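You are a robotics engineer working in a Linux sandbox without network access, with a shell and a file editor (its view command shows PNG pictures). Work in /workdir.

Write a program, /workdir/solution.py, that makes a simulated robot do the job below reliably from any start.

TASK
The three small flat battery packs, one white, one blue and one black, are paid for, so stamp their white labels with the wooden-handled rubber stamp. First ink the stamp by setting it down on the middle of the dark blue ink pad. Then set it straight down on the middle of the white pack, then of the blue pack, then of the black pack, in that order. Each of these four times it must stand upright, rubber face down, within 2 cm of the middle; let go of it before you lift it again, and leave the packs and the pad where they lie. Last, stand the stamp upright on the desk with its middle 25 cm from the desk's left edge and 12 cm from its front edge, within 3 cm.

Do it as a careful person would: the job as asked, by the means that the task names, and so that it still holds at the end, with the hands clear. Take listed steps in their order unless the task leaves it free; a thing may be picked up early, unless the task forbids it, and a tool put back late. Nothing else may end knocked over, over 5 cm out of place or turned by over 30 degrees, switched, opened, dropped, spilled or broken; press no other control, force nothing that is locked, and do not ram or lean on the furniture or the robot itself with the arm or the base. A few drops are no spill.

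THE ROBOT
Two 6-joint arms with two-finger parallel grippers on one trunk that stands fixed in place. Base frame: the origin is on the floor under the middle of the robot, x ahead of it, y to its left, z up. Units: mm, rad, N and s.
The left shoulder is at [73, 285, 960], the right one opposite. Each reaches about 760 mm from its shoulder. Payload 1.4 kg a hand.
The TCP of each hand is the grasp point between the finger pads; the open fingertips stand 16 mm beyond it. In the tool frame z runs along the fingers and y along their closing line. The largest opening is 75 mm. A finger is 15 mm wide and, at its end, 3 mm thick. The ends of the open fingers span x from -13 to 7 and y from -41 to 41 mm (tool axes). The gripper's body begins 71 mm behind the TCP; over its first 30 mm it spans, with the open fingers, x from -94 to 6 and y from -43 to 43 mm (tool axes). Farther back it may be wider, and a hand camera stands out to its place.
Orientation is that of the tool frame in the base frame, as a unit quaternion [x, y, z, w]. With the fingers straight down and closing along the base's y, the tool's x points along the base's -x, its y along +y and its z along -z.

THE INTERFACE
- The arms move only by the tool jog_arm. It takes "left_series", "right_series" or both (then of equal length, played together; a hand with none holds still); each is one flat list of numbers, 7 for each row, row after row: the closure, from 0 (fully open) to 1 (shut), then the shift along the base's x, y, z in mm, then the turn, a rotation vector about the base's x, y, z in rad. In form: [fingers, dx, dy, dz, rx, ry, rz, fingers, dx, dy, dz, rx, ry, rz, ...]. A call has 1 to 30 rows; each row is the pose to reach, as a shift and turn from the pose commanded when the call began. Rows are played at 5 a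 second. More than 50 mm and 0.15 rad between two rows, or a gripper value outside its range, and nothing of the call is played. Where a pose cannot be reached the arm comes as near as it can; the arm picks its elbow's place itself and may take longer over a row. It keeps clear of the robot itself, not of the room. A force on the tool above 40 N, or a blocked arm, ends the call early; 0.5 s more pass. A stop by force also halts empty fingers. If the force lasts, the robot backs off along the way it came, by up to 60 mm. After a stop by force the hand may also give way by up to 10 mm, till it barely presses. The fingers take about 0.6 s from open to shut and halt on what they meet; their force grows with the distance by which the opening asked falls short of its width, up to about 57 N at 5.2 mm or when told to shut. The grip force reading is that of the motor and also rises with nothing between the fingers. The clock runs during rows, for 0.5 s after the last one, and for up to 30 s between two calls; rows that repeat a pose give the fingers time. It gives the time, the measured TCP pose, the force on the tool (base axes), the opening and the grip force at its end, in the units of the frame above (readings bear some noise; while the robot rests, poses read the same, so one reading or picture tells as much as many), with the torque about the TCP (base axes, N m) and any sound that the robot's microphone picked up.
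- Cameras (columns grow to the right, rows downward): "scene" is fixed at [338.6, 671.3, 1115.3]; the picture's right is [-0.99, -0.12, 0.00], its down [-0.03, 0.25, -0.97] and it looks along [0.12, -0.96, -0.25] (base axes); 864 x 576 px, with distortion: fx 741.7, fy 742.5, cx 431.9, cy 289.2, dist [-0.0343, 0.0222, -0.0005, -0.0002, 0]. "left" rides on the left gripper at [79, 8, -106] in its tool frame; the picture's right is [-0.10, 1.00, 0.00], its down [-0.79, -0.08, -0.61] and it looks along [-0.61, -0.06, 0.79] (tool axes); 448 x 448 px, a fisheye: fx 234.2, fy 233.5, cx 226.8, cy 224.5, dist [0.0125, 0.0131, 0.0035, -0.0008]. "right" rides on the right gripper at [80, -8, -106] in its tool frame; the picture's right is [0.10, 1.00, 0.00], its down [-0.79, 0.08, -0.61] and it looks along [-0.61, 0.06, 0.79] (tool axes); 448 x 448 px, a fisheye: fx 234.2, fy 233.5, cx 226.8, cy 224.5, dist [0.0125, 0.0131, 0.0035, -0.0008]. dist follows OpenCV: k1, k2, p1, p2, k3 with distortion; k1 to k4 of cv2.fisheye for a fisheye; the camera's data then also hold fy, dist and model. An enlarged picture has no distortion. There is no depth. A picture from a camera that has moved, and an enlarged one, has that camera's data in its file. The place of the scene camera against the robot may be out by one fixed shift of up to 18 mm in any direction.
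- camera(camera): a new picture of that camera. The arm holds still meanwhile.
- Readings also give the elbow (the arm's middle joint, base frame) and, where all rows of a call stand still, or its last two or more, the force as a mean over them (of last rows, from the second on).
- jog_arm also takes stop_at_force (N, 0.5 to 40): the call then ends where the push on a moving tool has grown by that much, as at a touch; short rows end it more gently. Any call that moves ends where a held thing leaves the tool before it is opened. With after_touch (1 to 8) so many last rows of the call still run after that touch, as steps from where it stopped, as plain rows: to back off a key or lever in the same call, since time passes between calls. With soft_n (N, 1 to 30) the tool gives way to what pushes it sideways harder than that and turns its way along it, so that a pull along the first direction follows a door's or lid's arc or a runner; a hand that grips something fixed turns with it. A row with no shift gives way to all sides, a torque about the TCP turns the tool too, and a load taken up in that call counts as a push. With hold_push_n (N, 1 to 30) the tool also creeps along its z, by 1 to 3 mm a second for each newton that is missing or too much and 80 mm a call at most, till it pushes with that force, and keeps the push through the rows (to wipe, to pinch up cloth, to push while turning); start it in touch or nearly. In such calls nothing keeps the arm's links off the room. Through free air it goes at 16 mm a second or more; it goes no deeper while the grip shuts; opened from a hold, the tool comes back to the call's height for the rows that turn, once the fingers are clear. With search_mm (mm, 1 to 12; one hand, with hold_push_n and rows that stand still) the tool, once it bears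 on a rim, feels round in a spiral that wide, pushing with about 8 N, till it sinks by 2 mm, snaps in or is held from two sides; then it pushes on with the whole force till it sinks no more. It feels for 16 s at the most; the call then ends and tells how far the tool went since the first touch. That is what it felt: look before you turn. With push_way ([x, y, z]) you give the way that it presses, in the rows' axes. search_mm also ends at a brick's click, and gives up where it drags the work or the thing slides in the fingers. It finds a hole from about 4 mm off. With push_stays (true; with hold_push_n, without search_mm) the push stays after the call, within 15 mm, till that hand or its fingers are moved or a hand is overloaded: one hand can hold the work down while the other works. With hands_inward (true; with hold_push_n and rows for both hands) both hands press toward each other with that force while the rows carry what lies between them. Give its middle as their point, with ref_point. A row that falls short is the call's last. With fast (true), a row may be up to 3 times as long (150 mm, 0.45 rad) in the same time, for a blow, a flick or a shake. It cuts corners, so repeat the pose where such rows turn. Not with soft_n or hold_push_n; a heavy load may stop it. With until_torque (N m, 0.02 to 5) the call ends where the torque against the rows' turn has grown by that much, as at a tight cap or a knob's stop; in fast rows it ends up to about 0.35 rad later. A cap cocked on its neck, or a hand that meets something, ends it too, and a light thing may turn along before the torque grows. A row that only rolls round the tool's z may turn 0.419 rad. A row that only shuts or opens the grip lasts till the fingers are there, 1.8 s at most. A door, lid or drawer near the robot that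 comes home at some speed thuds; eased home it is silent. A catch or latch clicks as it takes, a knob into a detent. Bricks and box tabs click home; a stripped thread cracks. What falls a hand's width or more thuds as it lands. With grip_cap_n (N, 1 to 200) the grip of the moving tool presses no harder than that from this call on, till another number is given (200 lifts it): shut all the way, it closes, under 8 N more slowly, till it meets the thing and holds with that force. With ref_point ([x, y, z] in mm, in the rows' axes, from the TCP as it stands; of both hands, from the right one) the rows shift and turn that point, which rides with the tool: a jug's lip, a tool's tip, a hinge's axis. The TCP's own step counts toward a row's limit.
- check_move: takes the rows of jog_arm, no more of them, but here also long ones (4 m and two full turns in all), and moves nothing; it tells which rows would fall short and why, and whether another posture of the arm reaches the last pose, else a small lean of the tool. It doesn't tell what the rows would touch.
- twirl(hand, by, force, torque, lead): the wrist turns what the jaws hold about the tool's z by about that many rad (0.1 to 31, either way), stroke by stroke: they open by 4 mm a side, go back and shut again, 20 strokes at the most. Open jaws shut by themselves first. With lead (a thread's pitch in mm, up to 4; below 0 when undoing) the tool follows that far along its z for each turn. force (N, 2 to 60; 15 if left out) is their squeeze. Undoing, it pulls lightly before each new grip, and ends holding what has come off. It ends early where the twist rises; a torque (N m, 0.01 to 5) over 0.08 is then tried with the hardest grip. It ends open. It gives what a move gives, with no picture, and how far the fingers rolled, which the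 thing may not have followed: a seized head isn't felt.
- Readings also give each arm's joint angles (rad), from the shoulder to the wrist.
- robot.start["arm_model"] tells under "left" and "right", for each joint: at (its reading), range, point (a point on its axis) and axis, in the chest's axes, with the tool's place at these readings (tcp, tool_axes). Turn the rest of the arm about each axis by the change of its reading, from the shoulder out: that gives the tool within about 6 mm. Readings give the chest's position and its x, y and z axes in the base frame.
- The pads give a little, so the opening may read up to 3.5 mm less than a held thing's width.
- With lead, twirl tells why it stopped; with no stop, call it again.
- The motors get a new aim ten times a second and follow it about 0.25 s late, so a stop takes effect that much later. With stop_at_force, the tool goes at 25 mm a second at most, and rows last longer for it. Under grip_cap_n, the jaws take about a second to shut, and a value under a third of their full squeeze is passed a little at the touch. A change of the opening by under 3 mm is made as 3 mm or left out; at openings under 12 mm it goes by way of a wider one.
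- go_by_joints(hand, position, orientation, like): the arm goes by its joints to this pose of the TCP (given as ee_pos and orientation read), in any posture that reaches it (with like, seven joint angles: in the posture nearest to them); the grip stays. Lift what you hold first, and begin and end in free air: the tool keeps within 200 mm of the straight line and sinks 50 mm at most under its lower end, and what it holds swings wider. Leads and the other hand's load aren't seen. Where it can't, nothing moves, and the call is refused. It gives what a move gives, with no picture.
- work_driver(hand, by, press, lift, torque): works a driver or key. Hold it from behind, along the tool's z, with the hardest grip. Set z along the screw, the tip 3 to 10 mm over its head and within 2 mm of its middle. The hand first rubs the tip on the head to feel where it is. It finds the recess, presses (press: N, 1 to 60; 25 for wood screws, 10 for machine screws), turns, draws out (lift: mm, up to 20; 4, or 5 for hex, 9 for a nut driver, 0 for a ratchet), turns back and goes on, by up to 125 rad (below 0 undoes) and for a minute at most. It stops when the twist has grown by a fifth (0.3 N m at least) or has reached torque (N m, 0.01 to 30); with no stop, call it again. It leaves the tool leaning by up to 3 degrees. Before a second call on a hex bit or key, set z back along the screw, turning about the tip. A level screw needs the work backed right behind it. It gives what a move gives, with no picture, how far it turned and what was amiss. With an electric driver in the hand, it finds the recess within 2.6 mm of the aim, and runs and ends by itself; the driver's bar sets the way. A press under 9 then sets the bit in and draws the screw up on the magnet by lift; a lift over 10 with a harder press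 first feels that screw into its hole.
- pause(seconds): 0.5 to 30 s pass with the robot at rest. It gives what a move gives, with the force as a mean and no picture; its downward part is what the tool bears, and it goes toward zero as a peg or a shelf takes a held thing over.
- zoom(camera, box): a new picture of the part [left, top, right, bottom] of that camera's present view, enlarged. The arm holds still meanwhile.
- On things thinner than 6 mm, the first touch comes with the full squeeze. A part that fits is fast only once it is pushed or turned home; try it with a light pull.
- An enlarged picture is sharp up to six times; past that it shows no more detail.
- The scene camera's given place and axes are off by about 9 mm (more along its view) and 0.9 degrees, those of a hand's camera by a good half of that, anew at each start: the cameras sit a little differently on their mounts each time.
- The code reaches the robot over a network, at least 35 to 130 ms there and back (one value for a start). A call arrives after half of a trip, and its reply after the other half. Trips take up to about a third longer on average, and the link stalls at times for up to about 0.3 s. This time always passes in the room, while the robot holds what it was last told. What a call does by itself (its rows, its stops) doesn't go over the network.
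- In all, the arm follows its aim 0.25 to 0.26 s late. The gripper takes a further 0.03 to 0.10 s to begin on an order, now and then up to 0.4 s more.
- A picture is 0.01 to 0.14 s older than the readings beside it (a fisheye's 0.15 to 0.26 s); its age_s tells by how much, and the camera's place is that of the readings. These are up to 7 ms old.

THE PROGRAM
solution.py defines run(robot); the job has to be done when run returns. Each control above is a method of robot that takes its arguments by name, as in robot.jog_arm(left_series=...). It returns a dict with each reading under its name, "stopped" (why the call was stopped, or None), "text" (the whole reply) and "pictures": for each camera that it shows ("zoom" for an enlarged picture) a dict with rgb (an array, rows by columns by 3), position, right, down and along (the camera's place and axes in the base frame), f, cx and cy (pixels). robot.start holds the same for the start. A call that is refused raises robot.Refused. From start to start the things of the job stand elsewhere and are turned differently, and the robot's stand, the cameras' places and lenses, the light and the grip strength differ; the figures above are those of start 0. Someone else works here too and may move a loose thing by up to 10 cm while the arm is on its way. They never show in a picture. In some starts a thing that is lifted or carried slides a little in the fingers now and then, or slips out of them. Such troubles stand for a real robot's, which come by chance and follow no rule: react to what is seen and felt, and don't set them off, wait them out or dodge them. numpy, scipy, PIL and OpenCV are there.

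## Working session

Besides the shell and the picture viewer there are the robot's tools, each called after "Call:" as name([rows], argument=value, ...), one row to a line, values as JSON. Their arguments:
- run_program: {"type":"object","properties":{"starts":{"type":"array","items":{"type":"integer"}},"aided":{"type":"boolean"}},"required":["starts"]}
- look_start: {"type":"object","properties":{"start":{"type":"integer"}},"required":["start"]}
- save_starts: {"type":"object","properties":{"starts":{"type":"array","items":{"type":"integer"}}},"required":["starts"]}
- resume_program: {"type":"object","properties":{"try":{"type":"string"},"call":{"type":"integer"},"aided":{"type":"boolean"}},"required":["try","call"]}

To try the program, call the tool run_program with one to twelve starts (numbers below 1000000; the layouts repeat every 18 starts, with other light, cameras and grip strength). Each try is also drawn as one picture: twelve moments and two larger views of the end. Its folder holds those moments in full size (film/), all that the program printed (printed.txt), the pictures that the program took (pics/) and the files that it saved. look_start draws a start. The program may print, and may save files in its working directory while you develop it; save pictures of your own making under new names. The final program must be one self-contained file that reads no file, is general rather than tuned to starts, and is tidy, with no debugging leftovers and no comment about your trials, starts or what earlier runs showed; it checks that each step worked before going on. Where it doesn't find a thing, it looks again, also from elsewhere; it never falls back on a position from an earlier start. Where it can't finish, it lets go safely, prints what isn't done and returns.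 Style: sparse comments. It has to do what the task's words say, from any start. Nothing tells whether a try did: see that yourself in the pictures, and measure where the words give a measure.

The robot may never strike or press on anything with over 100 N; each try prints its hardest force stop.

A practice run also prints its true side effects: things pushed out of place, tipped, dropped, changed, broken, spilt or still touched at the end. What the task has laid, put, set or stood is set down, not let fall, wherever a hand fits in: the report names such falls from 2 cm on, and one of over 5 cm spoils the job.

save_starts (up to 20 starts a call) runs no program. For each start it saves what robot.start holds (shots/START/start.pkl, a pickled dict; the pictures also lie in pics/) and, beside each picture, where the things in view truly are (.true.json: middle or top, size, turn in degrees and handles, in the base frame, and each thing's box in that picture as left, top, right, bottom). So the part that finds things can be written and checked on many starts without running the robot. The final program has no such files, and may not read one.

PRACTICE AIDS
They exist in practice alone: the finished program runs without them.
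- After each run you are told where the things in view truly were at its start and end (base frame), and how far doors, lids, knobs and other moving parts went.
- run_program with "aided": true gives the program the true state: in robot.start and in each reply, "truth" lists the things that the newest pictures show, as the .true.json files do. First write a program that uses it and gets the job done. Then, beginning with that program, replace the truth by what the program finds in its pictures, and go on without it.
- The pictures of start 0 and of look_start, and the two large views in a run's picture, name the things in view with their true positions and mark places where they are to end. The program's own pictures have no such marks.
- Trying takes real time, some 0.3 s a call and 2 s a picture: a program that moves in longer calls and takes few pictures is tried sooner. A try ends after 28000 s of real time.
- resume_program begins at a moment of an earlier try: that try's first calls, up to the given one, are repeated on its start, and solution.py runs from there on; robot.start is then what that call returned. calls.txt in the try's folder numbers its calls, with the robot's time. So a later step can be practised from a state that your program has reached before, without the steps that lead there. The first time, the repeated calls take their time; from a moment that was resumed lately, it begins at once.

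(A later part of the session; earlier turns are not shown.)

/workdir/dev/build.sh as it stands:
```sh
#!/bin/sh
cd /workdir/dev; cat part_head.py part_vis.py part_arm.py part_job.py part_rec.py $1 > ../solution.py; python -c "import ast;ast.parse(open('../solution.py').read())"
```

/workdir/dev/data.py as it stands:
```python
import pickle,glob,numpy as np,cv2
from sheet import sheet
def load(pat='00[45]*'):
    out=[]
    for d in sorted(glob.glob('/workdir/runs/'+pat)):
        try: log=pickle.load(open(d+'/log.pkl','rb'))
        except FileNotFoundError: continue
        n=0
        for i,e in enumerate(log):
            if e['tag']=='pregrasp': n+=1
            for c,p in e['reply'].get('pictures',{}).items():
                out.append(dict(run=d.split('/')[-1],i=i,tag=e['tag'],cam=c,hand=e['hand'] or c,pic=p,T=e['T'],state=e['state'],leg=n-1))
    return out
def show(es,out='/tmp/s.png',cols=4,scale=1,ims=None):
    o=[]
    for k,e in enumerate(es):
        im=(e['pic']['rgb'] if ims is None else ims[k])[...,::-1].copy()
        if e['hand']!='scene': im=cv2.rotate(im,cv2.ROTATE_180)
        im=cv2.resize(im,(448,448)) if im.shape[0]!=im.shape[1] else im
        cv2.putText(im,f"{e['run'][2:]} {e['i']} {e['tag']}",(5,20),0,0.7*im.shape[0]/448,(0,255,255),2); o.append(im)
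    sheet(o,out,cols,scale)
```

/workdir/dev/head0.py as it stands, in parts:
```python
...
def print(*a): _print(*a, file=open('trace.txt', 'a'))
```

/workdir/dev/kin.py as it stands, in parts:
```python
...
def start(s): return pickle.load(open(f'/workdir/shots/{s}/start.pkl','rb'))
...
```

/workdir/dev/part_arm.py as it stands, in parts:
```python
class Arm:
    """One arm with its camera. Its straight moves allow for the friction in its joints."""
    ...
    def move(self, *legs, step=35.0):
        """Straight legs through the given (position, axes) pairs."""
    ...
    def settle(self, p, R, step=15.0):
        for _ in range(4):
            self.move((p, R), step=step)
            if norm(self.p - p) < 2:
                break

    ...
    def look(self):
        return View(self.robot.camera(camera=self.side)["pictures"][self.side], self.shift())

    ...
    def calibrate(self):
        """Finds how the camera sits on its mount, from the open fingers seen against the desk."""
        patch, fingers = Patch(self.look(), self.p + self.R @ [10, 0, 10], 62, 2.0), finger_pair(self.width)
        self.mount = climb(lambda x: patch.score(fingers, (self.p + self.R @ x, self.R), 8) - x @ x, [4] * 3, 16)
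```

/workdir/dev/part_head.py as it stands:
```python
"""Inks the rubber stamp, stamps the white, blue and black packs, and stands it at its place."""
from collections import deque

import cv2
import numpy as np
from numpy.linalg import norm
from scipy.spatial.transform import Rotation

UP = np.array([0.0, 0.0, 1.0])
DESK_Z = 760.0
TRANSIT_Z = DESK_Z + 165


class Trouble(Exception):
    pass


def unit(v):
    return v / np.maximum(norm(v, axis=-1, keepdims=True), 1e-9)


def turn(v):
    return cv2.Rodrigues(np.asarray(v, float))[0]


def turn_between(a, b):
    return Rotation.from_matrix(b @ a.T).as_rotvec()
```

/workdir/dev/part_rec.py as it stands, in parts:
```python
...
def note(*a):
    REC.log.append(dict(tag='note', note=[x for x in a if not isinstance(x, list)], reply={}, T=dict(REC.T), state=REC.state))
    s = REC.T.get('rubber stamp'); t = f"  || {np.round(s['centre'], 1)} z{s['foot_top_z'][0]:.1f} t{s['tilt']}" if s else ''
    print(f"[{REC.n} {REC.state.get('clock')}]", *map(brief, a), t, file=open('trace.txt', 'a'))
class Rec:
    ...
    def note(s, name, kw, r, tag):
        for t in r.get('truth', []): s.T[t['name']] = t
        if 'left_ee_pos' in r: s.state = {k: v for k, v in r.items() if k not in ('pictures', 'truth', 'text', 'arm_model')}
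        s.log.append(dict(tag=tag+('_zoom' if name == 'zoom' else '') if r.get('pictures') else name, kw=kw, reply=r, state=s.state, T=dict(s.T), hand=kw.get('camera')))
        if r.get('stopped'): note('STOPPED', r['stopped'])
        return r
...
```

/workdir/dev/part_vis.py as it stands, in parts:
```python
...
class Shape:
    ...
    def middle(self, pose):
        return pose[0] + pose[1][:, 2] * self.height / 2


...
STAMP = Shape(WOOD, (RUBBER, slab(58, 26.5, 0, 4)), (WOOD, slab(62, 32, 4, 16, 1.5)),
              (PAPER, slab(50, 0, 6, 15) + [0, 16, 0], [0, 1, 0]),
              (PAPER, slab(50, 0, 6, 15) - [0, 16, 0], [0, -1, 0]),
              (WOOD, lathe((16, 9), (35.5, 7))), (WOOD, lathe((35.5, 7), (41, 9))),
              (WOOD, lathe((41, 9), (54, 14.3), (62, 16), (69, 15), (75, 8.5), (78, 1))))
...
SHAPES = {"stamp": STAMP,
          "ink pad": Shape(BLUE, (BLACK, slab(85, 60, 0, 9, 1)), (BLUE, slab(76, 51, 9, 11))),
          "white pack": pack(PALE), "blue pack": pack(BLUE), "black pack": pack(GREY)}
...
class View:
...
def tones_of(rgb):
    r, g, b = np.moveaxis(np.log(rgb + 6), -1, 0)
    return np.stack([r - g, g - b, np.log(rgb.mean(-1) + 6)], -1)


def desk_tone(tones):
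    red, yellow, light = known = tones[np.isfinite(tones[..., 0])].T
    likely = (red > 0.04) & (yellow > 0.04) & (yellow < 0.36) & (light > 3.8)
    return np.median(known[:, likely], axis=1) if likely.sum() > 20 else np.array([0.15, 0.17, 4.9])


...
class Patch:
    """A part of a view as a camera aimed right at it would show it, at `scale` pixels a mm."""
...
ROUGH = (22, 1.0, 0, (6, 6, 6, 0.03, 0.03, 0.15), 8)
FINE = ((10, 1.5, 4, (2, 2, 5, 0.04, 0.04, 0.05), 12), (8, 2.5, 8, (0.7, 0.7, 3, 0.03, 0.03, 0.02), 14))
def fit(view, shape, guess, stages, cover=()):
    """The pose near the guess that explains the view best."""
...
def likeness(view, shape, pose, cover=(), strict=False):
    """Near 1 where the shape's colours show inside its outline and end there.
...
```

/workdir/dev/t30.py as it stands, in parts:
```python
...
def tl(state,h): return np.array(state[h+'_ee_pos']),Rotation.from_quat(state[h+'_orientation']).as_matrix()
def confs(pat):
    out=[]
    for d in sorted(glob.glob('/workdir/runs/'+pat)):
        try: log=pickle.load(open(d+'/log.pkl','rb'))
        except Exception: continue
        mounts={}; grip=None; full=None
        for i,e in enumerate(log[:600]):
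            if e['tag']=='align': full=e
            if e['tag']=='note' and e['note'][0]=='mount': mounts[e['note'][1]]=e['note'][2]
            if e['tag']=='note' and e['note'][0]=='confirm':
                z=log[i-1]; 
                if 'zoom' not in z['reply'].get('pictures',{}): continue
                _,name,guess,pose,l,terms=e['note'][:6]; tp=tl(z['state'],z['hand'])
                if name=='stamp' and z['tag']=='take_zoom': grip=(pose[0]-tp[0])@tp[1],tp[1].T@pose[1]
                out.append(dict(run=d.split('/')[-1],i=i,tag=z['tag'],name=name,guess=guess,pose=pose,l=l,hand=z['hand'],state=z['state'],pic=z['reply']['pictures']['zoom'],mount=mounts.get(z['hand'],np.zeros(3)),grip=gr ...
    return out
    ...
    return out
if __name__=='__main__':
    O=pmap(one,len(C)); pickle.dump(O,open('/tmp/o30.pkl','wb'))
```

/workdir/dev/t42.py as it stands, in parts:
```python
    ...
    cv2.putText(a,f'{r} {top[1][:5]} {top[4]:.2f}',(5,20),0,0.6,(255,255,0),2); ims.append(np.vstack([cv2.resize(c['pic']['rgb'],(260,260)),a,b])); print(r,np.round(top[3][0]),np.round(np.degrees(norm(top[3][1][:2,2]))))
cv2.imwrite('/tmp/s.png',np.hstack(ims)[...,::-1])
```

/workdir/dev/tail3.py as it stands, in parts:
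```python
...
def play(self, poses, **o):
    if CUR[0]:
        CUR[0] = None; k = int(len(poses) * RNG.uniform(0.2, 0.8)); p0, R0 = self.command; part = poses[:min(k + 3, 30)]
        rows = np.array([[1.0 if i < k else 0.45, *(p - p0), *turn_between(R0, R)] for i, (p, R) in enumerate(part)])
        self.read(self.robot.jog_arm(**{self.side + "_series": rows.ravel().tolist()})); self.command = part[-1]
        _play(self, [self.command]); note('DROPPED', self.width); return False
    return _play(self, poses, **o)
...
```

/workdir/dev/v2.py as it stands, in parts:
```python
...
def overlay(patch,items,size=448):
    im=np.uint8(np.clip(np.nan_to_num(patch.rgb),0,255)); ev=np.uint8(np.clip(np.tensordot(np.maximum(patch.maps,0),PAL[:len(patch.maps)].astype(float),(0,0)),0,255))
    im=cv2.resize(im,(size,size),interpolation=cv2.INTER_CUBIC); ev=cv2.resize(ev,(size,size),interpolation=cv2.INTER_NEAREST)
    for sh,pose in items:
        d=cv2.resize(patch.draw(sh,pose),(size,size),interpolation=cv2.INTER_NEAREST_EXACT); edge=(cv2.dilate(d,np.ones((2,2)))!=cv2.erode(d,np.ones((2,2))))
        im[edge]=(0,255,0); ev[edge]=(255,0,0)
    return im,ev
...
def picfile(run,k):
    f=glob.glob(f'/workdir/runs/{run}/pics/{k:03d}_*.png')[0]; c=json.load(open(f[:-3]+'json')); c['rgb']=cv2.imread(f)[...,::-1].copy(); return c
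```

Call:
run_program(starts=[400,401,402,403,404,405], aided=true)

```text
start 400: the program ran to its end; ended at 123 s after 92 calls; force stops 0; side effects: stamp tipped; picture: runs/017_start400/film.png
truly, at the start (base frame, mm): rubber stamp middle [427.0, -40.0, 799.0], turned -90.0 degrees; open ink pad middle [540.0, -13.0, 765.0], turned 126.0 degrees; white cell pack middle [596.0, -201.0, 765.0], turned -116.0 degrees; blue cell pack middle [517.0, -184.0, 765.0], turned -101.0 degrees; black cell pack middle [476.0, -112.0, 765.0], turned -83.0 degrees; repair desk middle [790.0, -350.0, 380.0], turned -90.0 degrees
truly, at the end (base frame, mm): rubber stamp middle [442.0, -34.0, 776.0], turned -85.0 degrees; open ink pad middle [540.0, -13.0, 765.0], turned 126.0 degrees; white cell pack middle [596.0, -201.0, 765.0], turned -116.0 degrees; blue cell pack middle [517.0, -184.0, 765.0], turned -101.0 degrees; black cell pack middle [476.0, -112.0, 765.0], turned -83.0 degrees; repair desk middle [790.0, -350.0, 380.0], turned -90.0 degrees
truly, parts that move: parts scale tare button slides from 0 (shut) to 2 (open) mm: -0 at the start, -0 to -0 on the way, -0 at the end
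Done: find the desk's corner
Setback: the stamp is not where it was
Setback: the right hand was stopped on its way
Setback: the stamp does not stand where it should
Setback: the stamp does not stand where it should
Setback: the stamp does not stand where it should
Setback: the stamp does not stand where it should
Setback: the stamp does not stand where it should
Not done: set the stamp on the ink pad; set the stamp on the white pack; set the stamp on the blue pack; set the stamp on the black pack; stand the stamp at its place

start 401: the program ran to its end; ended at 285 s after 283 calls; force stops 0; side effects: none; picture: runs/017_start401/film.png
truly, at the start (base frame, mm): rubber stamp middle [456.0, 39.0, 799.0], turned -90.0 degrees; open ink pad middle [551.0, 41.0, 765.0], turned -167.0 degrees; white cell pack middle [632.0, -178.0, 765.0], turned -76.0 degrees; blue cell pack middle [554.0, -92.0, 765.0], turned -23.0 degrees; black cell pack middle [453.0, -92.0, 765.0], turned 156.0 degrees; repair desk middle [790.0, -350.0, 380.0], turned -90.0 degrees; brass screw middle [703.0, -130.0, 775.0], turned 94.0 degrees; repair card middle [710.0, 80.0, 760.0], turned -86.0 degrees; brass screw middle [704.0, -112.0, 775.0], turned -156.0 degrees; screw dish middle [715.0, -115.0, 772.0], turned -90.0 degrees; brass screw middle [728.0, -118.0, 775.0], turned -36.0 degrees; brass screw middle [726.0, -101.0, 775.0], turned -106.0 degrees; parts scale tare button middle [754.0, 265.0, 779.0], slid to -0.0 (shut 0.0, open 2.0)
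truly, at the end (base frame, mm): rubber stamp middle [470.0, -50.0, 799.0], turned -92.0 degrees; open ink pad middle [551.0, 41.0, 765.0], turned -167.0 degrees; white cell pack middle [632.0, -178.0, 765.0], turned -76.0 degrees; blue cell pack middle [555.0, -92.0, 765.0], turned -23.0 degrees; black cell pack middle [453.0, -93.0, 765.0], turned 156.0 degrees; repair desk middle [790.0, -350.0, 380.0], turned -90.0 degrees
truly, parts that move: parts scale tare button slides from 0 (shut) to 2 (open) mm: -0 at the start, -0 to -0 on the way, -0 at the end
Done: find the desk's corner
Setback: the stamp is not where it was
Done: set the stamp on the ink pad
Setback: lost sight of the white pack
Done: set the stamp on the white pack
Done: set the stamp on the blue pack
Setback: the right hand was stopped on its way
Setback: the stamp does not stand where it should
Setback: the stamp does not stand where it should
Setback: the stamp does not stand where it should
Setback: the stamp does not stand where it should
Setback: the stamp does not stand where it should
Setback: the stamp does not stand where it should
Not done: set the stamp on the black pack; stand the stamp at its place

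start 402: the program ran to its end; ended at 205 s after 182 calls; force stops 0; side effects: none; picture: runs/017_start402/film.png
truly, at the start (base frame, mm): rubber stamp middle [396.0, -13.0, 799.0], turned -90.0 degrees; open ink pad middle [551.0, -24.0, 765.0], turned 83.0 degrees; white cell pack middle [528.0, -118.0, 765.0], turned -79.0 degrees; blue cell pack middle [470.0, -286.0, 765.0], turned -87.0 degrees; black cell pack middle [379.0, -279.0, 765.0], turned -107.0 degrees; repair desk middle [740.0, -400.0, 380.0], turned -90.0 degrees; repair card middle [660.0, 30.0, 760.0], turned -86.0 degrees; brass screw middle [653.0, -180.0, 775.0], turned 94.0 degrees; brass screw middle [654.0, -162.0, 775.0], turned -156.0 degrees; screw dish middle [665.0, -165.0, 772.0], turned -90.0 degrees; brass screw middle [678.0, -167.0, 775.0], turned -36.0 degrees; brass screw middle [676.0, -151.0, 775.0], turned -106.0 degrees; parts scale tare button middle [704.0, 215.0, 779.0], slid to -0.0 (shut 0.0, open 2.0)
truly, at the end (base frame, mm): rubber stamp middle [467.0, 151.0, 799.0], turned -79.0 degrees; open ink pad middle [551.0, -24.0, 765.0], turned 83.0 degrees; white cell pack middle [528.0, -118.0, 765.0], turned -79.0 degrees; blue cell pack middle [471.0, -286.0, 765.0], turned -86.0 degrees; black cell pack middle [379.0, -279.0, 765.0], turned -107.0 degrees; repair desk middle [740.0, -400.0, 380.0], turned -90.0 degrees; brass screw middle [653.0, -180.0, 775.0], turned 94.0 degrees; brass screw middle [654.0, -162.0, 775.0], turned -156.0 degrees
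truly, parts that move: parts scale tare button slides from 0 (shut) to 2 (open) mm: -0 at the start, -0 to -0 on the way, -0 at the end; charge key slides from 0 (shut) to 2 (open) mm: -0 at the start, -0 to -0 on the way, -0 at the end
Done: find the desk's corner
Setback: the stamp is not where it was
Setback: the right hand was stopped on its way
Done: set the stamp on the ink pad
Done: set the stamp on the white pack
Done: set the stamp on the blue pack
Done: set the stamp on the black pack
Done: stand the stamp at its place

start 403: the program ran to its end; ended at 251 s after 164 calls; force stops 0; side effects: stamp tipped; picture: runs/017_start403/film.png
truly, at the start (base frame, mm): rubber stamp middle [449.0, -2.0, 799.0], turned -90.0 degrees; open ink pad middle [536.0, 22.0, 765.0], turned -104.0 degrees; white cell pack middle [623.0, -74.0, 765.0], turned -69.0 degrees; blue cell pack middle [485.0, -267.0, 765.0], turned -109.0 degrees; black cell pack middle [432.0, -153.0, 765.0], turned 97.0 degrees; repair desk middle [790.0, -400.0, 380.0], turned -90.0 degrees; brass screw middle [703.0, -180.0, 775.0], turned 94.0 degrees; brass screw middle [704.0, -162.0, 775.0], turned -156.0 degrees; screw dish middle [715.0, -165.0, 772.0], turned -90.0 degrees; brass screw middle [728.0, -168.0, 775.0], turned -36.0 degrees; brass screw middle [726.0, -151.0, 775.0], turned -106.0 degrees
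truly, at the end (base frame, mm): rubber stamp middle [626.0, -9.0, 776.0], turned -107.0 degrees; open ink pad middle [536.0, 22.0, 765.0], turned -104.0 degrees; white cell pack middle [623.0, -74.0, 765.0], turned -69.0 degrees; blue cell pack middle [485.0, -267.0, 765.0], turned -109.0 degrees; black cell pack middle [432.0, -153.0, 765.0], turned 97.0 degrees; repair desk middle [790.0, -400.0, 380.0], turned -90.0 degrees
truly, parts that move: parts scale tare button slides from 0 (shut) to 2 (open) mm: -0 at the start, -0 to -0 on the way, -0 at the end
Done: find the desk's corner
Setback: the stamp is not where it was
Done: set the stamp on the ink pad
Setback: the right hand was stopped on its way
Setback: cannot find the stamp
Setback: cannot find the stamp
Setback: cannot find the stamp
Setback: cannot find the stamp
Setback: cannot find the stamp
Setback: cannot find the stamp
Not done: set the stamp on the white pack; set the stamp on the blue pack; set the stamp on the black pack; stand the stamp at its place

start 404: the program ran to its end; ended at 292 s after 222 calls; force stops 0; side effects: stamp tipped; picture: runs/017_start404/film.png
truly, at the start (base frame, mm): rubber stamp middle [554.0, 84.0, 799.0], turned -90.0 degrees; open ink pad middle [656.0, 1.0, 765.0], turned -63.0 degrees; white cell pack middle [543.0, -60.0, 765.0], turned -122.0 degrees; blue cell pack middle [670.0, -267.0, 765.0], turned -74.0 degrees; black cell pack middle [531.0, -148.0, 765.0], turned 107.0 degrees; repair desk middle [840.0, -400.0, 380.0], turned -90.0 degrees
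truly, at the end (base frame, mm): rubber stamp middle [612.0, -76.0, 776.0], turned -112.0 degrees; open ink pad middle [656.0, 1.0, 765.0], turned -63.0 degrees; white cell pack middle [544.0, -61.0, 765.0], turned -121.0 degrees; blue cell pack middle [670.0, -267.0, 765.0], turned -74.0 degrees; black cell pack middle [531.0, -148.0, 765.0], turned 107.0 degrees; repair desk middle [840.0, -400.0, 380.0], turned -90.0 degrees
truly, parts that move: parts scale tare button slides from 0 (shut) to 2 (open) mm: -0 at the start, -0 to -0 on the way, -0 at the end
Done: find the desk's corner
Setback: the stamp is not where it was
Done: set the stamp on the ink pad
Setback: lost sight of the white pack
Setback: the stamp does not stand where it should
Setback: cannot find the stamp
Setback: cannot find the stamp
Setback: cannot find the stamp
Setback: cannot find the stamp
Setback: cannot find the stamp
Not done: set the stamp on the white pack; set the stamp on the blue pack; set the stamp on the black pack; stand the stamp at its place

start 405: the program ran to its end; ended at 267 s after 215 calls; force stops 0; side effects: none; picture: runs/017_start405/film.png
truly, at the start (base frame, mm): rubber stamp middle [389.0, 30.0, 799.0], turned -90.0 degrees; open ink pad middle [485.0, -18.0, 765.0], turned 58.0 degrees; white cell pack middle [534.0, -299.0, 765.0], turned 47.0 degrees; blue cell pack middle [586.0, -66.0, 765.0], turned -88.0 degrees; black cell pack middle [402.0, -289.0, 765.0], turned 118.0 degrees; repair desk middle [740.0, -400.0, 380.0], turned -90.0 degrees; screw dish middle [665.0, -165.0, 772.0], turned -90.0 degrees; repair card middle [660.0, 30.0, 760.0], turned -86.0 degrees; parts scale tare button middle [704.0, 215.0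, 779.0], slid to -0.0 (shut 0.0, open 2.0)
truly, at the end (base frame, mm): rubber stamp middle [468.0, 155.0, 799.0], turned -86.0 degrees; open ink pad middle [485.0, -18.0, 765.0], turned 58.0 degrees; white cell pack middle [534.0, -299.0, 765.0], turned 47.0 degrees; blue cell pack middle [586.0, -66.0, 765.0], turned -88.0 degrees; black cell pack middle [402.0, -289.0, 765.0], turned 118.0 degrees; repair desk middle [740.0, -400.0, 380.0], turned -90.0 degrees
truly, parts that move: parts scale tare button slides from 0 (shut) to 2 (open) mm: -0 at the start, -0 to -0 on the way, -0 at the end; charge key slides from 0 (shut) to 2 (open) mm: -0 at the start, -0 to -0 on the way, -0 at the end; pad tester switch slides from 0 (shut) to 10 (open) mm: 0 at the start, 0 to 0 on the way, 0 at the end; isopropyl alcohol spray trigger turns from 0 (shut) to 20 (open) degrees: -0 at the start, -0 to -0 on the way, -0 at the end; inner thumbstick turns from 0 (shut) to 22 (open) degrees: 0 at the start, 0 to 0 on the way, 0 at the end; left trigger turns from 0 (shut) to 18 (open) degrees: -0 at the start, -0 to -0 on the way, -0 at the end; right trigger turns from 0 (shut) to 18 (open) degrees: -0 at the start, -0 to -0 on the way, -0 at the end; outer thumbstick turns from 0 (shut) to 22 (open) degrees: 0 at the start, 0 to 0 on the way, 0 at the end
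Done: find the desk's corner
Setback: the stamp is not where it was
Setback: the right hand was stopped on its way
Done: set the stamp on the ink pad
Done: set the stamp on the white pack
Done: set the stamp on the blue pack
Done: set the stamp on the black pack
Done: stand the stamp at its place
```

```bash
cd /workdir/runs; f(){ grep -v "recognise \(white\|blue\|black\|ink\)" $1/trace.txt | sed 's/  */ /g' | cut -c1-175; }; echo 400; f 017_start400 | grep -A9 DROPPED; echo 401; f 017_start401 | grep -A9 DROPPED; echo 403; f 017_start403 | grep -A4 DROPPED; echo 404;  f 017_start404 | grep -A22 "JOLT white"
```

```text
400
[31 40.5] DROPPED 0.00 || [442. -34. 776.] z759.0 t89
[31 40.5] SETBACK the right hand was stopped on its way || [442. -34. 776.] z759.0 t89
[36 45.9] recognise stamp [457.1 -36. 760. ] [460.1 -37. 756.9] 0.35 0.00 0.57 0.57 || [442. -34. 776.] z759.0 t89
[39 49.7] recognise stamp [460.1 -37. 756.9] [ 4.556e+02 -5.000e-01 7.449e+02] 0.56 0.00 0.72 0.72 || [442. -34. 776.] z759.0 t89
[39 49.7] SETBACK the stamp does not stand where it should || [442. -34. 776.] z759.0 t89
[42 52.9] recognise stamp [461.1 -36. 760. ] [459. -36.8 755.9] 0.32 0.00 0.57 0.57 || [442. -34. 776.] z759.0 t89
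[45 58.9] mount left [1.7 0.3 6.3] || [442. -34. 776.] z759.0 t89
[47 58.9] recognise stamp [461.1 -8. 760. ] [446.8 -34.8 755.8] 0.13 0.00 0.47 0.47 || [442. -34. 776.] z759.0 t89
[51 65.0] recognise stamp [477.1 -60. 760. ] [477. -20. 742.6] 0.39 0.00 0.59 0.59 || [442. -34. 776.] z759.0 t89
[54 69.4] recognise stamp [477. -20. 742.6] [453.9 3.6 742.8] 0.61 0.00 0.77 0.77 || [442. -34. 776.] z759.0 t89
401
[185 192.2] DROPPED 0.00 || [470. -50. 799.] z760.0 t0
[185 192.2] SETBACK the right hand was stopped on its way || [470. -50. 799.] z760.0 t0
[191 201.1] recognise stamp [436.3 -17.5 760. ] [456.1 -45.1 729.5] 0.69 0.12 0.87 0.87 || [470. -50. 799.] z760.0 t0
[194 204.2] recognise stamp [456.1 -45.1 729.5] [477.6 -42. 738.8] 0.84 0.00 0.85 0.85 || [470. -50. 799.] z760.0 t0
[194 204.2] take 70 [ 20.1 13.8 114.4] [23.3 -0.7 9.2] || [470. -50. 799.] z760.0 t0
[197 206.1] recognise stamp [477.6 -42. 738.8] [479.4 -42.7 742.6] 0.60 0.00 0.61 0.61 || [470. -50. 799.] z760.0 t0
[197 206.1] take 45 [ 9.8 -1.4 53. ] [ 1.6 -0.3 3.8] || [470. -50. 799.] z760.0 t0
[203 211.2] recognise stamp [479.4 -42.7 742.6] [480.5 -44.9 746.4] 0.21 0.00 0.23 0.23 || [470. -50. 799.] z760.0 t0
[204 211.2] recognise stamp [513.4 -78.7 760. ] [480. -44.3 746.6] 0.23 0.00 0.30 0.30 || [470. -50. 799.] z760.0 t0
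[205 211.2] recognise stamp [ 567.4 -132.7 760. ] [482. -46.6 746.7] 0.29 0.00 0.40 0.40 || [470. -50. 799.] z760.0 t0
403
[59 65.5] DROPPED 0.00 || [626. -9. 776.] z759.0 t89
[59 65.5] SETBACK the right hand was stopped on its way || [626. -9. 776.] z759.0 t89
[64 71.5] recognise stamp [612.2 -14. 760. ] [633.5 18. 728.6] -0.10 0.15 0.14 0.14 || [626. -9. 776.] z759.0 t89
[67 77.5] mount left [ 0.8 2.2 -1.2] || [626. -9. 776.] z759.0 t89
[79 99.8] SETBACK cannot find the stamp || [626. -9. 776.] z759.0 t89
404
[48 55.4] JOLT white pack [ 52.6 -41.7 0. ] || [656. 3. 810.] z771.0 t0
[54 61.0] recognise stamp [662.6 3. 761.5] [664. 3. 762.4] 0.52 0.00 0.53 0.53 || [656. 3. 810.] z771.0 t0
[54 61.0] take 0 [0.5 1.7 1.8] [2.7 0.4 0.9] || [656. 3. 810.] z771.0 t0
[55 62.7] closed 28.90 || [656. 1. 810.] z771.0 t0
[58 66.5] held 0.50 [-2. -1.9 2.2] 1.98 28.90 || [ 586. -111. 833.] z793.0 t1
[69 76.2] held 0.46 [-0.8 0.7 1. ] 0.58 28.90 || [488. -33. 834.] z794.0 t1
[81 86.5] held 0.51 [ 0.9 -0.4 -1.4] 0.21 28.90 || [588. -3. 835.] z795.0 t1
[94 98.3] held 0.49 [-0.9 -0.4 1.2] 0.85 28.90 || [ 489. -157. 832.] z793.0 t1
[95 98.3] way [ 84.2 86. -50.1] -14.83 0.18 || [ 489. -157. 832.] z793.0 t1
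[97 101.8] held 0.48 [ 0.5 0.6 -0.3] 0.56 28.90 || [570. -73. 833.] z794.0 t1
[105 101.8] SETBACK lost sight of the white pack || [570. -73. 833.] z794.0 t1
[110 113.8] low [ 1.3 -0.9 10.3] || [555. -52. 809.] z770.0 t0
[111 115.4] touch [ 4.5 -2.8 10.4] || [558. -54. 809.] z770.0 t1
[113 118.7] pressed [ 5.6 -5.7 11.4] || [561. -55. 810.] z770.0 t2
[136 142.8] recognise stamp [572.6 -59.1 763.1] [616.5 -57.6 738.6] -0.73 0.00 -0.47 -0.47 || [612. -76. 776.] z759.0 t89
[136 142.8] SETBACK the stamp does not stand where it should || [612. -76. 776.] z759.0 t89
[143 154.1] recognise stamp [ 574. -108.6 760. ] [614.6 -77.6 710.8] -0.79 0.74 0.09 0.09 || [612. -76. 776.] z759.0 t89
[153 173.1] SETBACK cannot find the stamp || [612. -76. 776.] z759.0 t89
[160 183.2] recognise stamp [ 572. -106.6 760. ] [618.5 -77.7 710.6] -0.83 0.75 0.07 0.07 || [612. -76. 776.] z759.0 t89
[170 202.3] SETBACK cannot find the stamp || [612. -76. 776.] z759.0 t89
[177 212.4] recognise stamp [ 572. -108.6 760. ] [617.4 -79.8 712.1] -0.79 0.70 0.06 0.06 || [612. -76. 776.] z759.0 t89
[187 231.4] SETBACK cannot find the stamp || [612. -76. 776.] z759.0 t89
[194 241.5] recognise stamp [ 572. -106.6 760. ] [632.8 -74.1 699.9] -1.22 1.10 0.05 0.05 || [612. -76. 776.] z759.0 t89
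```

```bash
cd /workdir/dev; cat > t46.py <<'E'
from v2 import *
from t30 import tl
import sys
def recs(run):
    log=pickle.load(open(glob.glob(f'/workdir/runs/{run}')[0]+'/log.pkl','rb')); mounts={}; out=[]; n=0; z=None
    for i,e in enumerate(log):
        if e['tag']!='note' and i: n+=1
        if 'zoom' in e['reply'].get('pictures',{}): z=e
        elif e['reply'].get('pictures') and i: full=e
        if e['tag']=='note':
            x=e['note']
            if x[0]=='mount': mounts[x[1]]=x[2]
            if x[0]=='recognise':
                tp=tl(z['state'],z['hand']); sh=-tp[1]@mounts.get(z['hand'],np.zeros(3))
                out.append(dict(n=n,name=x[1],p=x[2],pose=x[3],grade=x[4],signs=x[5:],pic=z['reply']['pictures']['zoom'],full=full['reply']['pictures'][full['hand']],shift=sh,tp=tp,T=e['T'],hand=z['hand'],tag=z['tag'],state=z['state']))
    return out
def sheet_of(cs,size=260,out='/tmp/s.png'):
    ims=[]
    for c in cs:
        sh=SHAPES[c['name']]; v=View(c['pic'],c['shift']); P=Patch(v,sh.middle(c['pose']),sh.radius+8,2.5); a,b=overlay(P,[(sh,c['pose'])],size)
        cv2.putText(a,f"{c['n']} {c['name'][:5]} {c['grade']:.2f}",(5,20),0,0.6,(255,255,0),2); ims.append(np.vstack([cv2.resize(c['full']['rgb'],(size,size)),cv2.resize(c['pic']['rgb'],(size,size)),a,b]))
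        print(c['n'],c['name'],np.round(c['signs'],2),'desk',np.round(desk_tone(tones_of(P.rgb)),2),np.round(desk_tone(tones_of(View(c['full']).rgb)),2))
    cv2.imwrite(out,np.hstack(ims)[...,::-1])
if __name__=='__main__':
    a=recs('017_start401'); b=recs('017_start404')
    for c in b:
        if 55<c['n']<106 and c['name']=='white pack': print(c['n'],np.round(c['p']),np.round(c['pose'][0]),round(c['grade'],2),np.round(c['signs'],2).tolist())
    sheet_of([c for c in a if c['n'] in(197,203)]+[c for c in b if c['n']==54]+[c for c in b if c['n'] in (95,98) and c['name']=='white pack'])
E
python t46.py | cut -c1-150
```

```text
59 [ 593. -111.  741.] [ 551. -154.  754.] 0.21 [0.0, 0.54, 0.64, 0.38, 1.92]
60 [ 763. -147.  760.] [ 638. -112.  804.] -1.34 [0.89, 0.57, 0.67, 2.1, 0.0]
61 [543. -61. 760.] [549. -57. 755.] 0.19 [0.0, 0.46, 0.95, 0.97, 0.25]
62 [705.  11. 760.] [684.  14. 766.] -0.32 [0.0, 0.55, 0.84, -0.1, 0.0]
63 [ 531. -131.  760.] [534. -97. 787.] -0.09 [0.33, 0.42, 0.58, 0.29, 0.45]
64 [ 665. -169.  760.] [ 684. -179.  760.] -0.1 [0.0, 0.0, 0.0, -0.1, 0.0]
65 [ 721. -221.  760.] [ 722. -210.  760.] -0.1 [0.0, 0.0, 0.0, -0.1, 0.0]
66 [ 577. -239.  760.] [ 564. -153.  778.] -0.33 [0.03, 0.57, 0.67, 0.09, 0.0]
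67 [ 639. -281.  760.] [ 546. -114.  786.] -0.42 [0.31, 0.29, 0.2, 0.18, 0.0]
70 [ 593. -111.  741.] [587. -91. 742.] -0.39 [0.0, 0.39, -0.29, -0.06]
71 [531. -41. 760.] [515. -41. 774.] -0.16 [0.0, 0.31, -0.01, -0.1, 0.0]
72 [655.   5. 760.] [699.  50. 753.] -0.22 [0.0, 0.54, 0.88, -0.1, 0.0]
73 [457. -27. 760.] [448. -24. 777.] -0.21 [0.0, 0.4, 0.46, 0.05, 0.0]
74 [ 763. -239.  760.] [ 641. -113.  789.] -0.91 [0.4, 0.69, 0.87, 1.93, 0.0]
75 [ 745. -125.  760.] [622. -95. 791.] -0.97 [0.48, 0.67, 0.9, 1.86, 0.0]
76 [ 713. -195.  760.] [572. -65. 801.] -1.19 [0.78, 0.71, 0.82, 2.39, 0.02]
77 [ 515. -111.  760.] [451. -23. 795.] -0.84 [0.59, 0.35, 0.32, 1.3, 0.0]
78 [ 591. -281.  760.] [467. -88. 775.] -0.56 [0.0, 0.81, 0.86, 0.15, 0.0]
79 [ 615. -143.  760.] [ 621. -135.  760.] -0.1 [0.0, 0.0, 0.0, -0.1, 0.0]
82 [ 593. -111.  741.] [567. -90. 769.] -0.04 [0.0, 0.21, 0.09, 0.12]
83 [547. -33. 760.] [528.   1. 799.] -0.92 [0.72, 0.37, 0.41, 0.96, 0.0]
84 [677.   9. 760.] [697.  45. 760.] -0.21 [0.0, 0.61, 0.95, 1.89, 0.0]
85 [ 529. -133.  760.] [552. -56. 773.] -0.28 [0.0, 0.5, 0.52, 0.18, 0.0]
86 [665. -79. 760.] [699. -80. 760.] -0.1 [0.0, 0.0, 0.0, -0.1, 0.0]
87 [ 763. -281.  760.] [ 799. -277.  757.] -0.97 [0.0, -0.23, -0.85, 0.2, 0.0]
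88 [ 713. -281.  760.] [ 614. -160.  777.] -0.31 [0.01, 0.16, 0.18, 1.56, 0.0]
89 [ 617. -151.  760.] [555. -73. 778.] -0.11 [0.03, 0.28, 0.14, 0.12, 0.0]
90 [ 587. -207.  760.] [556. -69. 777.] -0.36 [0.0, 0.52, 0.58, 0.1, 0.0]
91 [ 667. -167.  760.] [568. -94. 769.] -0.13 [0.0, 0.16, 0.04, 0.18, 0.0]
92 [ 643. -199.  760.] [560. -79. 774.] -0.15 [0.0, 0.18, 0.08, 0.19, 0.0]
95 [ 593. -111.  741.] [585. -73. 737.] 0.43 [0.0, 0.5, 0.93, 0.92]
98 [585. -73. 737.] [562. -65. 745.] 0.26 [0.0, 0.37, 0.94, 1.11]
99 [549. -41. 760.] [519. -62. 791.] -0.62 [0.46, 0.34, 0.54, 0.14, 0.0]
100 [691.  55. 760.] [688.  35. 761.] -0.2 [0.0, 0.48, 0.88, 0.33, 0.0]
101 [691.  -7. 760.] [707.  30. 757.] -0.24 [0.0, 0.6, 0.93, 2.88, 0.0]
102 [ 529. -123.  760.] [528. -73. 791.] -0.68 [0.46, 0.43, 0.55, 0.49, 0.0]
103 [ 643. -141.  760.] [ 683. -143.  760.] -0.1 [0.0, 0.0, 0.0, -0.1, 0.0]
104 [ 635. -243.  760.] [ 546. -121.  769.] 0.07 [0.0, 0.22, 0.24, 0.41, 0.15]
105 [ 697. -173.  760.] [ 704. -165.  760.] -0.1 [0.0, 0.0, 0.0, -0.1, 0.0]
197 stamp [0.   0.61 0.61] desk [0.19 0.18 4.38] [0.18 0.17 4.54]
203 stamp [0.   0.23 0.23] desk [0.18 0.16 4.45] [0.19 0.18 4.45]
54 stamp [0.   0.53 0.53] desk [0.09 0.18 4.61] [0.09 0.16 4.84]
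95 white pack [0.   0.5  0.93 0.92] desk [0.11 0.19 4.64] [0.09 0.17 4.65]
98 white pack [0.   0.37 0.94 1.11] desk [0.1  0.19 4.44] [0.09 0.17 4.64]
```

View /tmp/s.png

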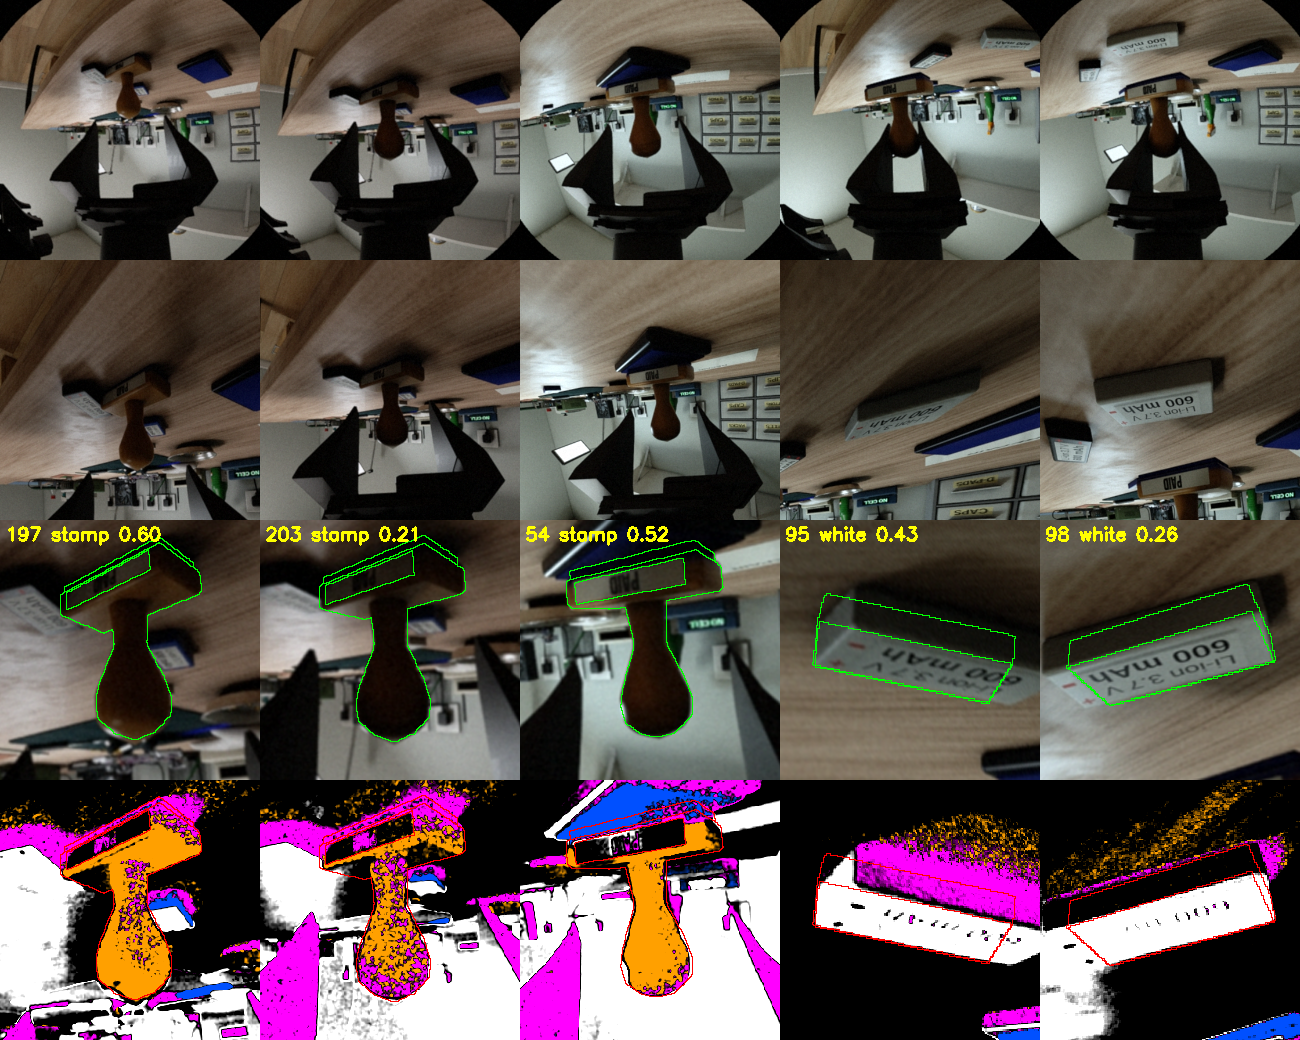

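```bash
cd /workdir/dev; python - <<'E'
import pickle
for r in ('400','403','404'):
    log=pickle.load(open(f'/workdir/runs/017_start{r}/log.pkl','rb')); print(log[-1]['T']['rubber stamp'])
pickle.dump({k:log[0]['reply'][k] for k in ('arm_model','chest position')},open('/tmp/am.pkl','wb'))
E
sed -n 55,66p ../runs/017_start403/calls.txt; sed -n 28,36p ../runs/017_start400/calls.txt; cat tail1.py | head -30
```

```text
{'name': 'rubber stamp', 'centre': [442.0, -34.0, 776.0], 'size': [62.0, 32.0, 78.0], 'yaw': -85.0, 'tilt': 89, 'foot_top_z': [759.0, 792.0], 'handles': [[420.0, -36.0, 776.0]]}
{'name': 'rubber stamp', 'centre': [626.0, -9.0, 776.0], 'size': [62.0, 32.0, 78.0], 'yaw': -107.0, 'tilt': 89, 'foot_top_z': [759.0, 792.0], 'handles': [[647.0, -16.0, 776.0]]}
{'name': 'rubber stamp', 'centre': [612.0, -76.0, 776.0], 'size': [62.0, 32.0, 78.0], 'yaw': -112.0, 'tilt': 89, 'foot_top_z': [759.0, 792.0], 'handles': [[632.0, -84.0, 776.0]]}
55 59.2 s zoom
56 60.8 s jog_arm
57 62.2 s jog_arm
58 63.8 s jog_arm
59 65.5 s jog_arm
60 66.9 s jog_arm
61 69.1 s jog_arm
62 71.5 s jog_arm
63 71.6 s camera
64 72.0 s zoom
65 74.9 s jog_arm
66 77.5 s jog_arm
28 35.8 s jog_arm
29 37.4 s jog_arm
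30 39.5 s jog_arm
31 40.5 s jog_arm
32 41.9 s jog_arm
33 43.1 s jog_arm
34 45.9 s jog_arm
35 46.0 s camera
36 46.4 s zoom

def proj(c, P):
    X = (np.atleast_2d(P)-c['position'])@np.column_stack([c['right'], c['down'], c['along']])
    r = np.hypot(X[:, 0], X[:, 1]); k = c['dist']; th = np.arctan2(r, X[:, 2])
    s = th*(1+k[0]*th**2+k[1]*th**4+k[2]*th**6+k[3]*th**8)/r
    return np.c_[c['cx']+c['f']*X[:, 0]*s, c['cy']+c['fy']*X[:, 1]*s]

class Rec:
    def __init__(s, robot):
        s.robot = robot; s.start = robot.start; s.Refused = robot.Refused; s.log = []; s.T = {}; s.tag = 'start'; s.state = {}; s.hand = None
        s.note('start', {}, robot.start)
    def note(s, name, kw, r):
        for t in r.get('truth', []): s.T[t['name']] = t
        if 'left_ee_pos' in r: s.state = {k: v for k, v in r.items() if k not in ('pictures', 'truth', 'text', 'arm_model')}
        s.log.append(dict(tag=(s.tag+('_zoom' if name == 'zoom' else '')) if r.get('pictures') else name, kw=kw, reply=r, state=s.state, T=dict(s.T), hand=kw.get('camera')))
        return r
    def __getattr__(s, name):
        return lambda **kw: s.note(name, kw, getattr(s.robot, name)(**kw))

def run(robot):
    rb = Rec(robot); A = {h: Arm(rb, h) for h in ('left', 'right')}; L, Rr = A['left'], A['right']
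    st = lambda: rb.T['rubber stamp']
    def look(a, tag, zoom=None, half=85):
        rb.tag = tag; r = rb.camera(camera=a.side)
        if zoom is not None:
            u = proj(r['pictures'][a.side], zoom)[0]
            rb.zoom(camera=a.side, box=[int(v) for v in np.clip([u[0]-half, u[1]-half, u[0]+half, u[1]+half], 0, 447)])
    def go(a, p, lean, roll=0., step=35.):
        p = np.array(p, float); a.move((p, a.facing(p, lean, roll)), step=step); print('  go', np.round(p), 'err', np.round(a.p-p, 1))
    def park(a):
```

```bash
cd /workdir/dev; python - <<'E'
import pickle
open('am.py','w').write('AM = '+repr(pickle.load(open('/tmp/am.pkl','rb')))+'\n')
E
cat > tail4.py <<'E'

def lying_truth(T):
    t = T['rubber stamp']; c = np.array(t['centre']); a = unit(np.array(t['handles'][0]) - c)
    x = unit(np.cross(UP, a)); return c - 39 * a, np.column_stack([x, np.cross(a, x), a])
def plain_run(robot):
    robot.start.update(AM); arm = Arm(robot, 'right'); arm.calibrate()
    p, axes = lying_truth(robot.T); a = axes[:, 2]; knob = p + 61 * a
    for cap in (1, 3):
        psi = np.arctan2(-a[1], -a[0]); R = Rotation.from_euler("ZYZ", [psi, np.pi - 0.5, 0]).as_matrix()
        for back in (80, 35, 0, 0):
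            arm.settle(knob + 9 * UP - R @ [-2, 0, 0] - back * R[:, 2], R)
            v = arm.look(); p, axes = fit(v, STAMP, (p, axes), (ROUGH, *FINE)); knob = p + 61 * axes[:, 2]
            note('lying', back, likeness(v, STAMP, (p, axes)), knob, (knob - arm.p) @ arm.R)
        arm.closure = 1.0; arm.play([arm.command] * 8, grip_cap_n=cap); note('closed', arm.width, robot.state['right_grasp_force'])
        p0 = arm.p
        for h in (20, 40, 60, 80):
            arm.move((p0 + h * UP, R), step=8); robot.pause(seconds=1); arm.look(); note('lift', h, arm.width, robot.state['right_grasp_force'])
        break
E
cat am.py tail4.py > /tmp/tl.py; ./build.sh /tmp/tl.py
```

```text
(no output)
```

Call:
resume_program(try="017_start400", call=34, aided=true)

```text
start 400: the program ran to its end; ended at 88 s after 32 calls; force stops 0; side effects: stamp tipped; stamp is still touched; picture: runs/018_start400/film.png
truly, at the start (base frame, mm): rubber stamp middle [427.0, -40.0, 799.0], turned -90.0 degrees; open ink pad middle [540.0, -13.0, 765.0], turned 126.0 degrees; white cell pack middle [596.0, -201.0, 765.0], turned -116.0 degrees; blue cell pack middle [517.0, -184.0, 765.0], turned -101.0 degrees; black cell pack middle [476.0, -112.0, 765.0], turned -83.0 degrees; repair desk middle [790.0, -350.0, 380.0], turned -90.0 degrees
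truly, at the end (base frame, mm): rubber stamp middle [442.0, -34.0, 853.0], turned -87.0 degrees; open ink pad middle [540.0, -13.0, 765.0], turned 126.0 degrees; white cell pack middle [596.0, -201.0, 765.0], turned -116.0 degrees; blue cell pack middle [517.0, -184.0, 765.0], turned -101.0 degrees; black cell pack middle [476.0, -112.0, 765.0], turned -83.0 degrees; repair desk middle [790.0, -350.0, 380.0], turned -90.0 degrees; screw dish middle [715.0, -115.0, 772.0], turned -90.0 degrees; repair card middle [710.0, 80.0, 760.0], turned -86.0 degrees
truly, parts that move: parts scale tare button slides from 0 (shut) to 2 (open) mm: -0 at the start, -0 to -0 on the way, -0 at the end
```

```bash
cd /workdir/runs; cat 018_start400/trace.txt | sed 's/  */ /g'
```

```text
[6 53.7] lying 80 0.83 [417. -29. 781.3] [ 3.9 9.5 82.6] || [442. -34. 776.] z759.0 t89
[9 56.8] lying 35 0.74 [409.7 -29.5 786.6] [ 7.7 0.4 34.1] || [442. -34. 776.] z759.0 t89
[14 61.8] lying 0 0.87 [423.4 -29.3 776.7] [-5.7 -0.8 23. ] || [442. -34. 776.] z759.0 t89
[19 66.5] lying 0 0.87 [424.9 -30.1 776.4] [ 1.4 -0.3 7.8] || [442. -34. 776.] z759.0 t89
[20 72.4] closed 30.50 4.70 || [442. -32. 776.] z759.0 t89
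[23 76.2] lift 20 30.50 5.60 || [440. -35. 793.] z775.0 t88
[26 80.2] lift 40 30.50 5.30 || [443. -33. 816.] z799.0 t88
[29 84.3] lift 60 30.50 5.50 || [441. -34. 836.] z818.0 t88
[32 87.7] lift 80 30.50 5.70 || [442. -34. 853.] z836.0 t87
```

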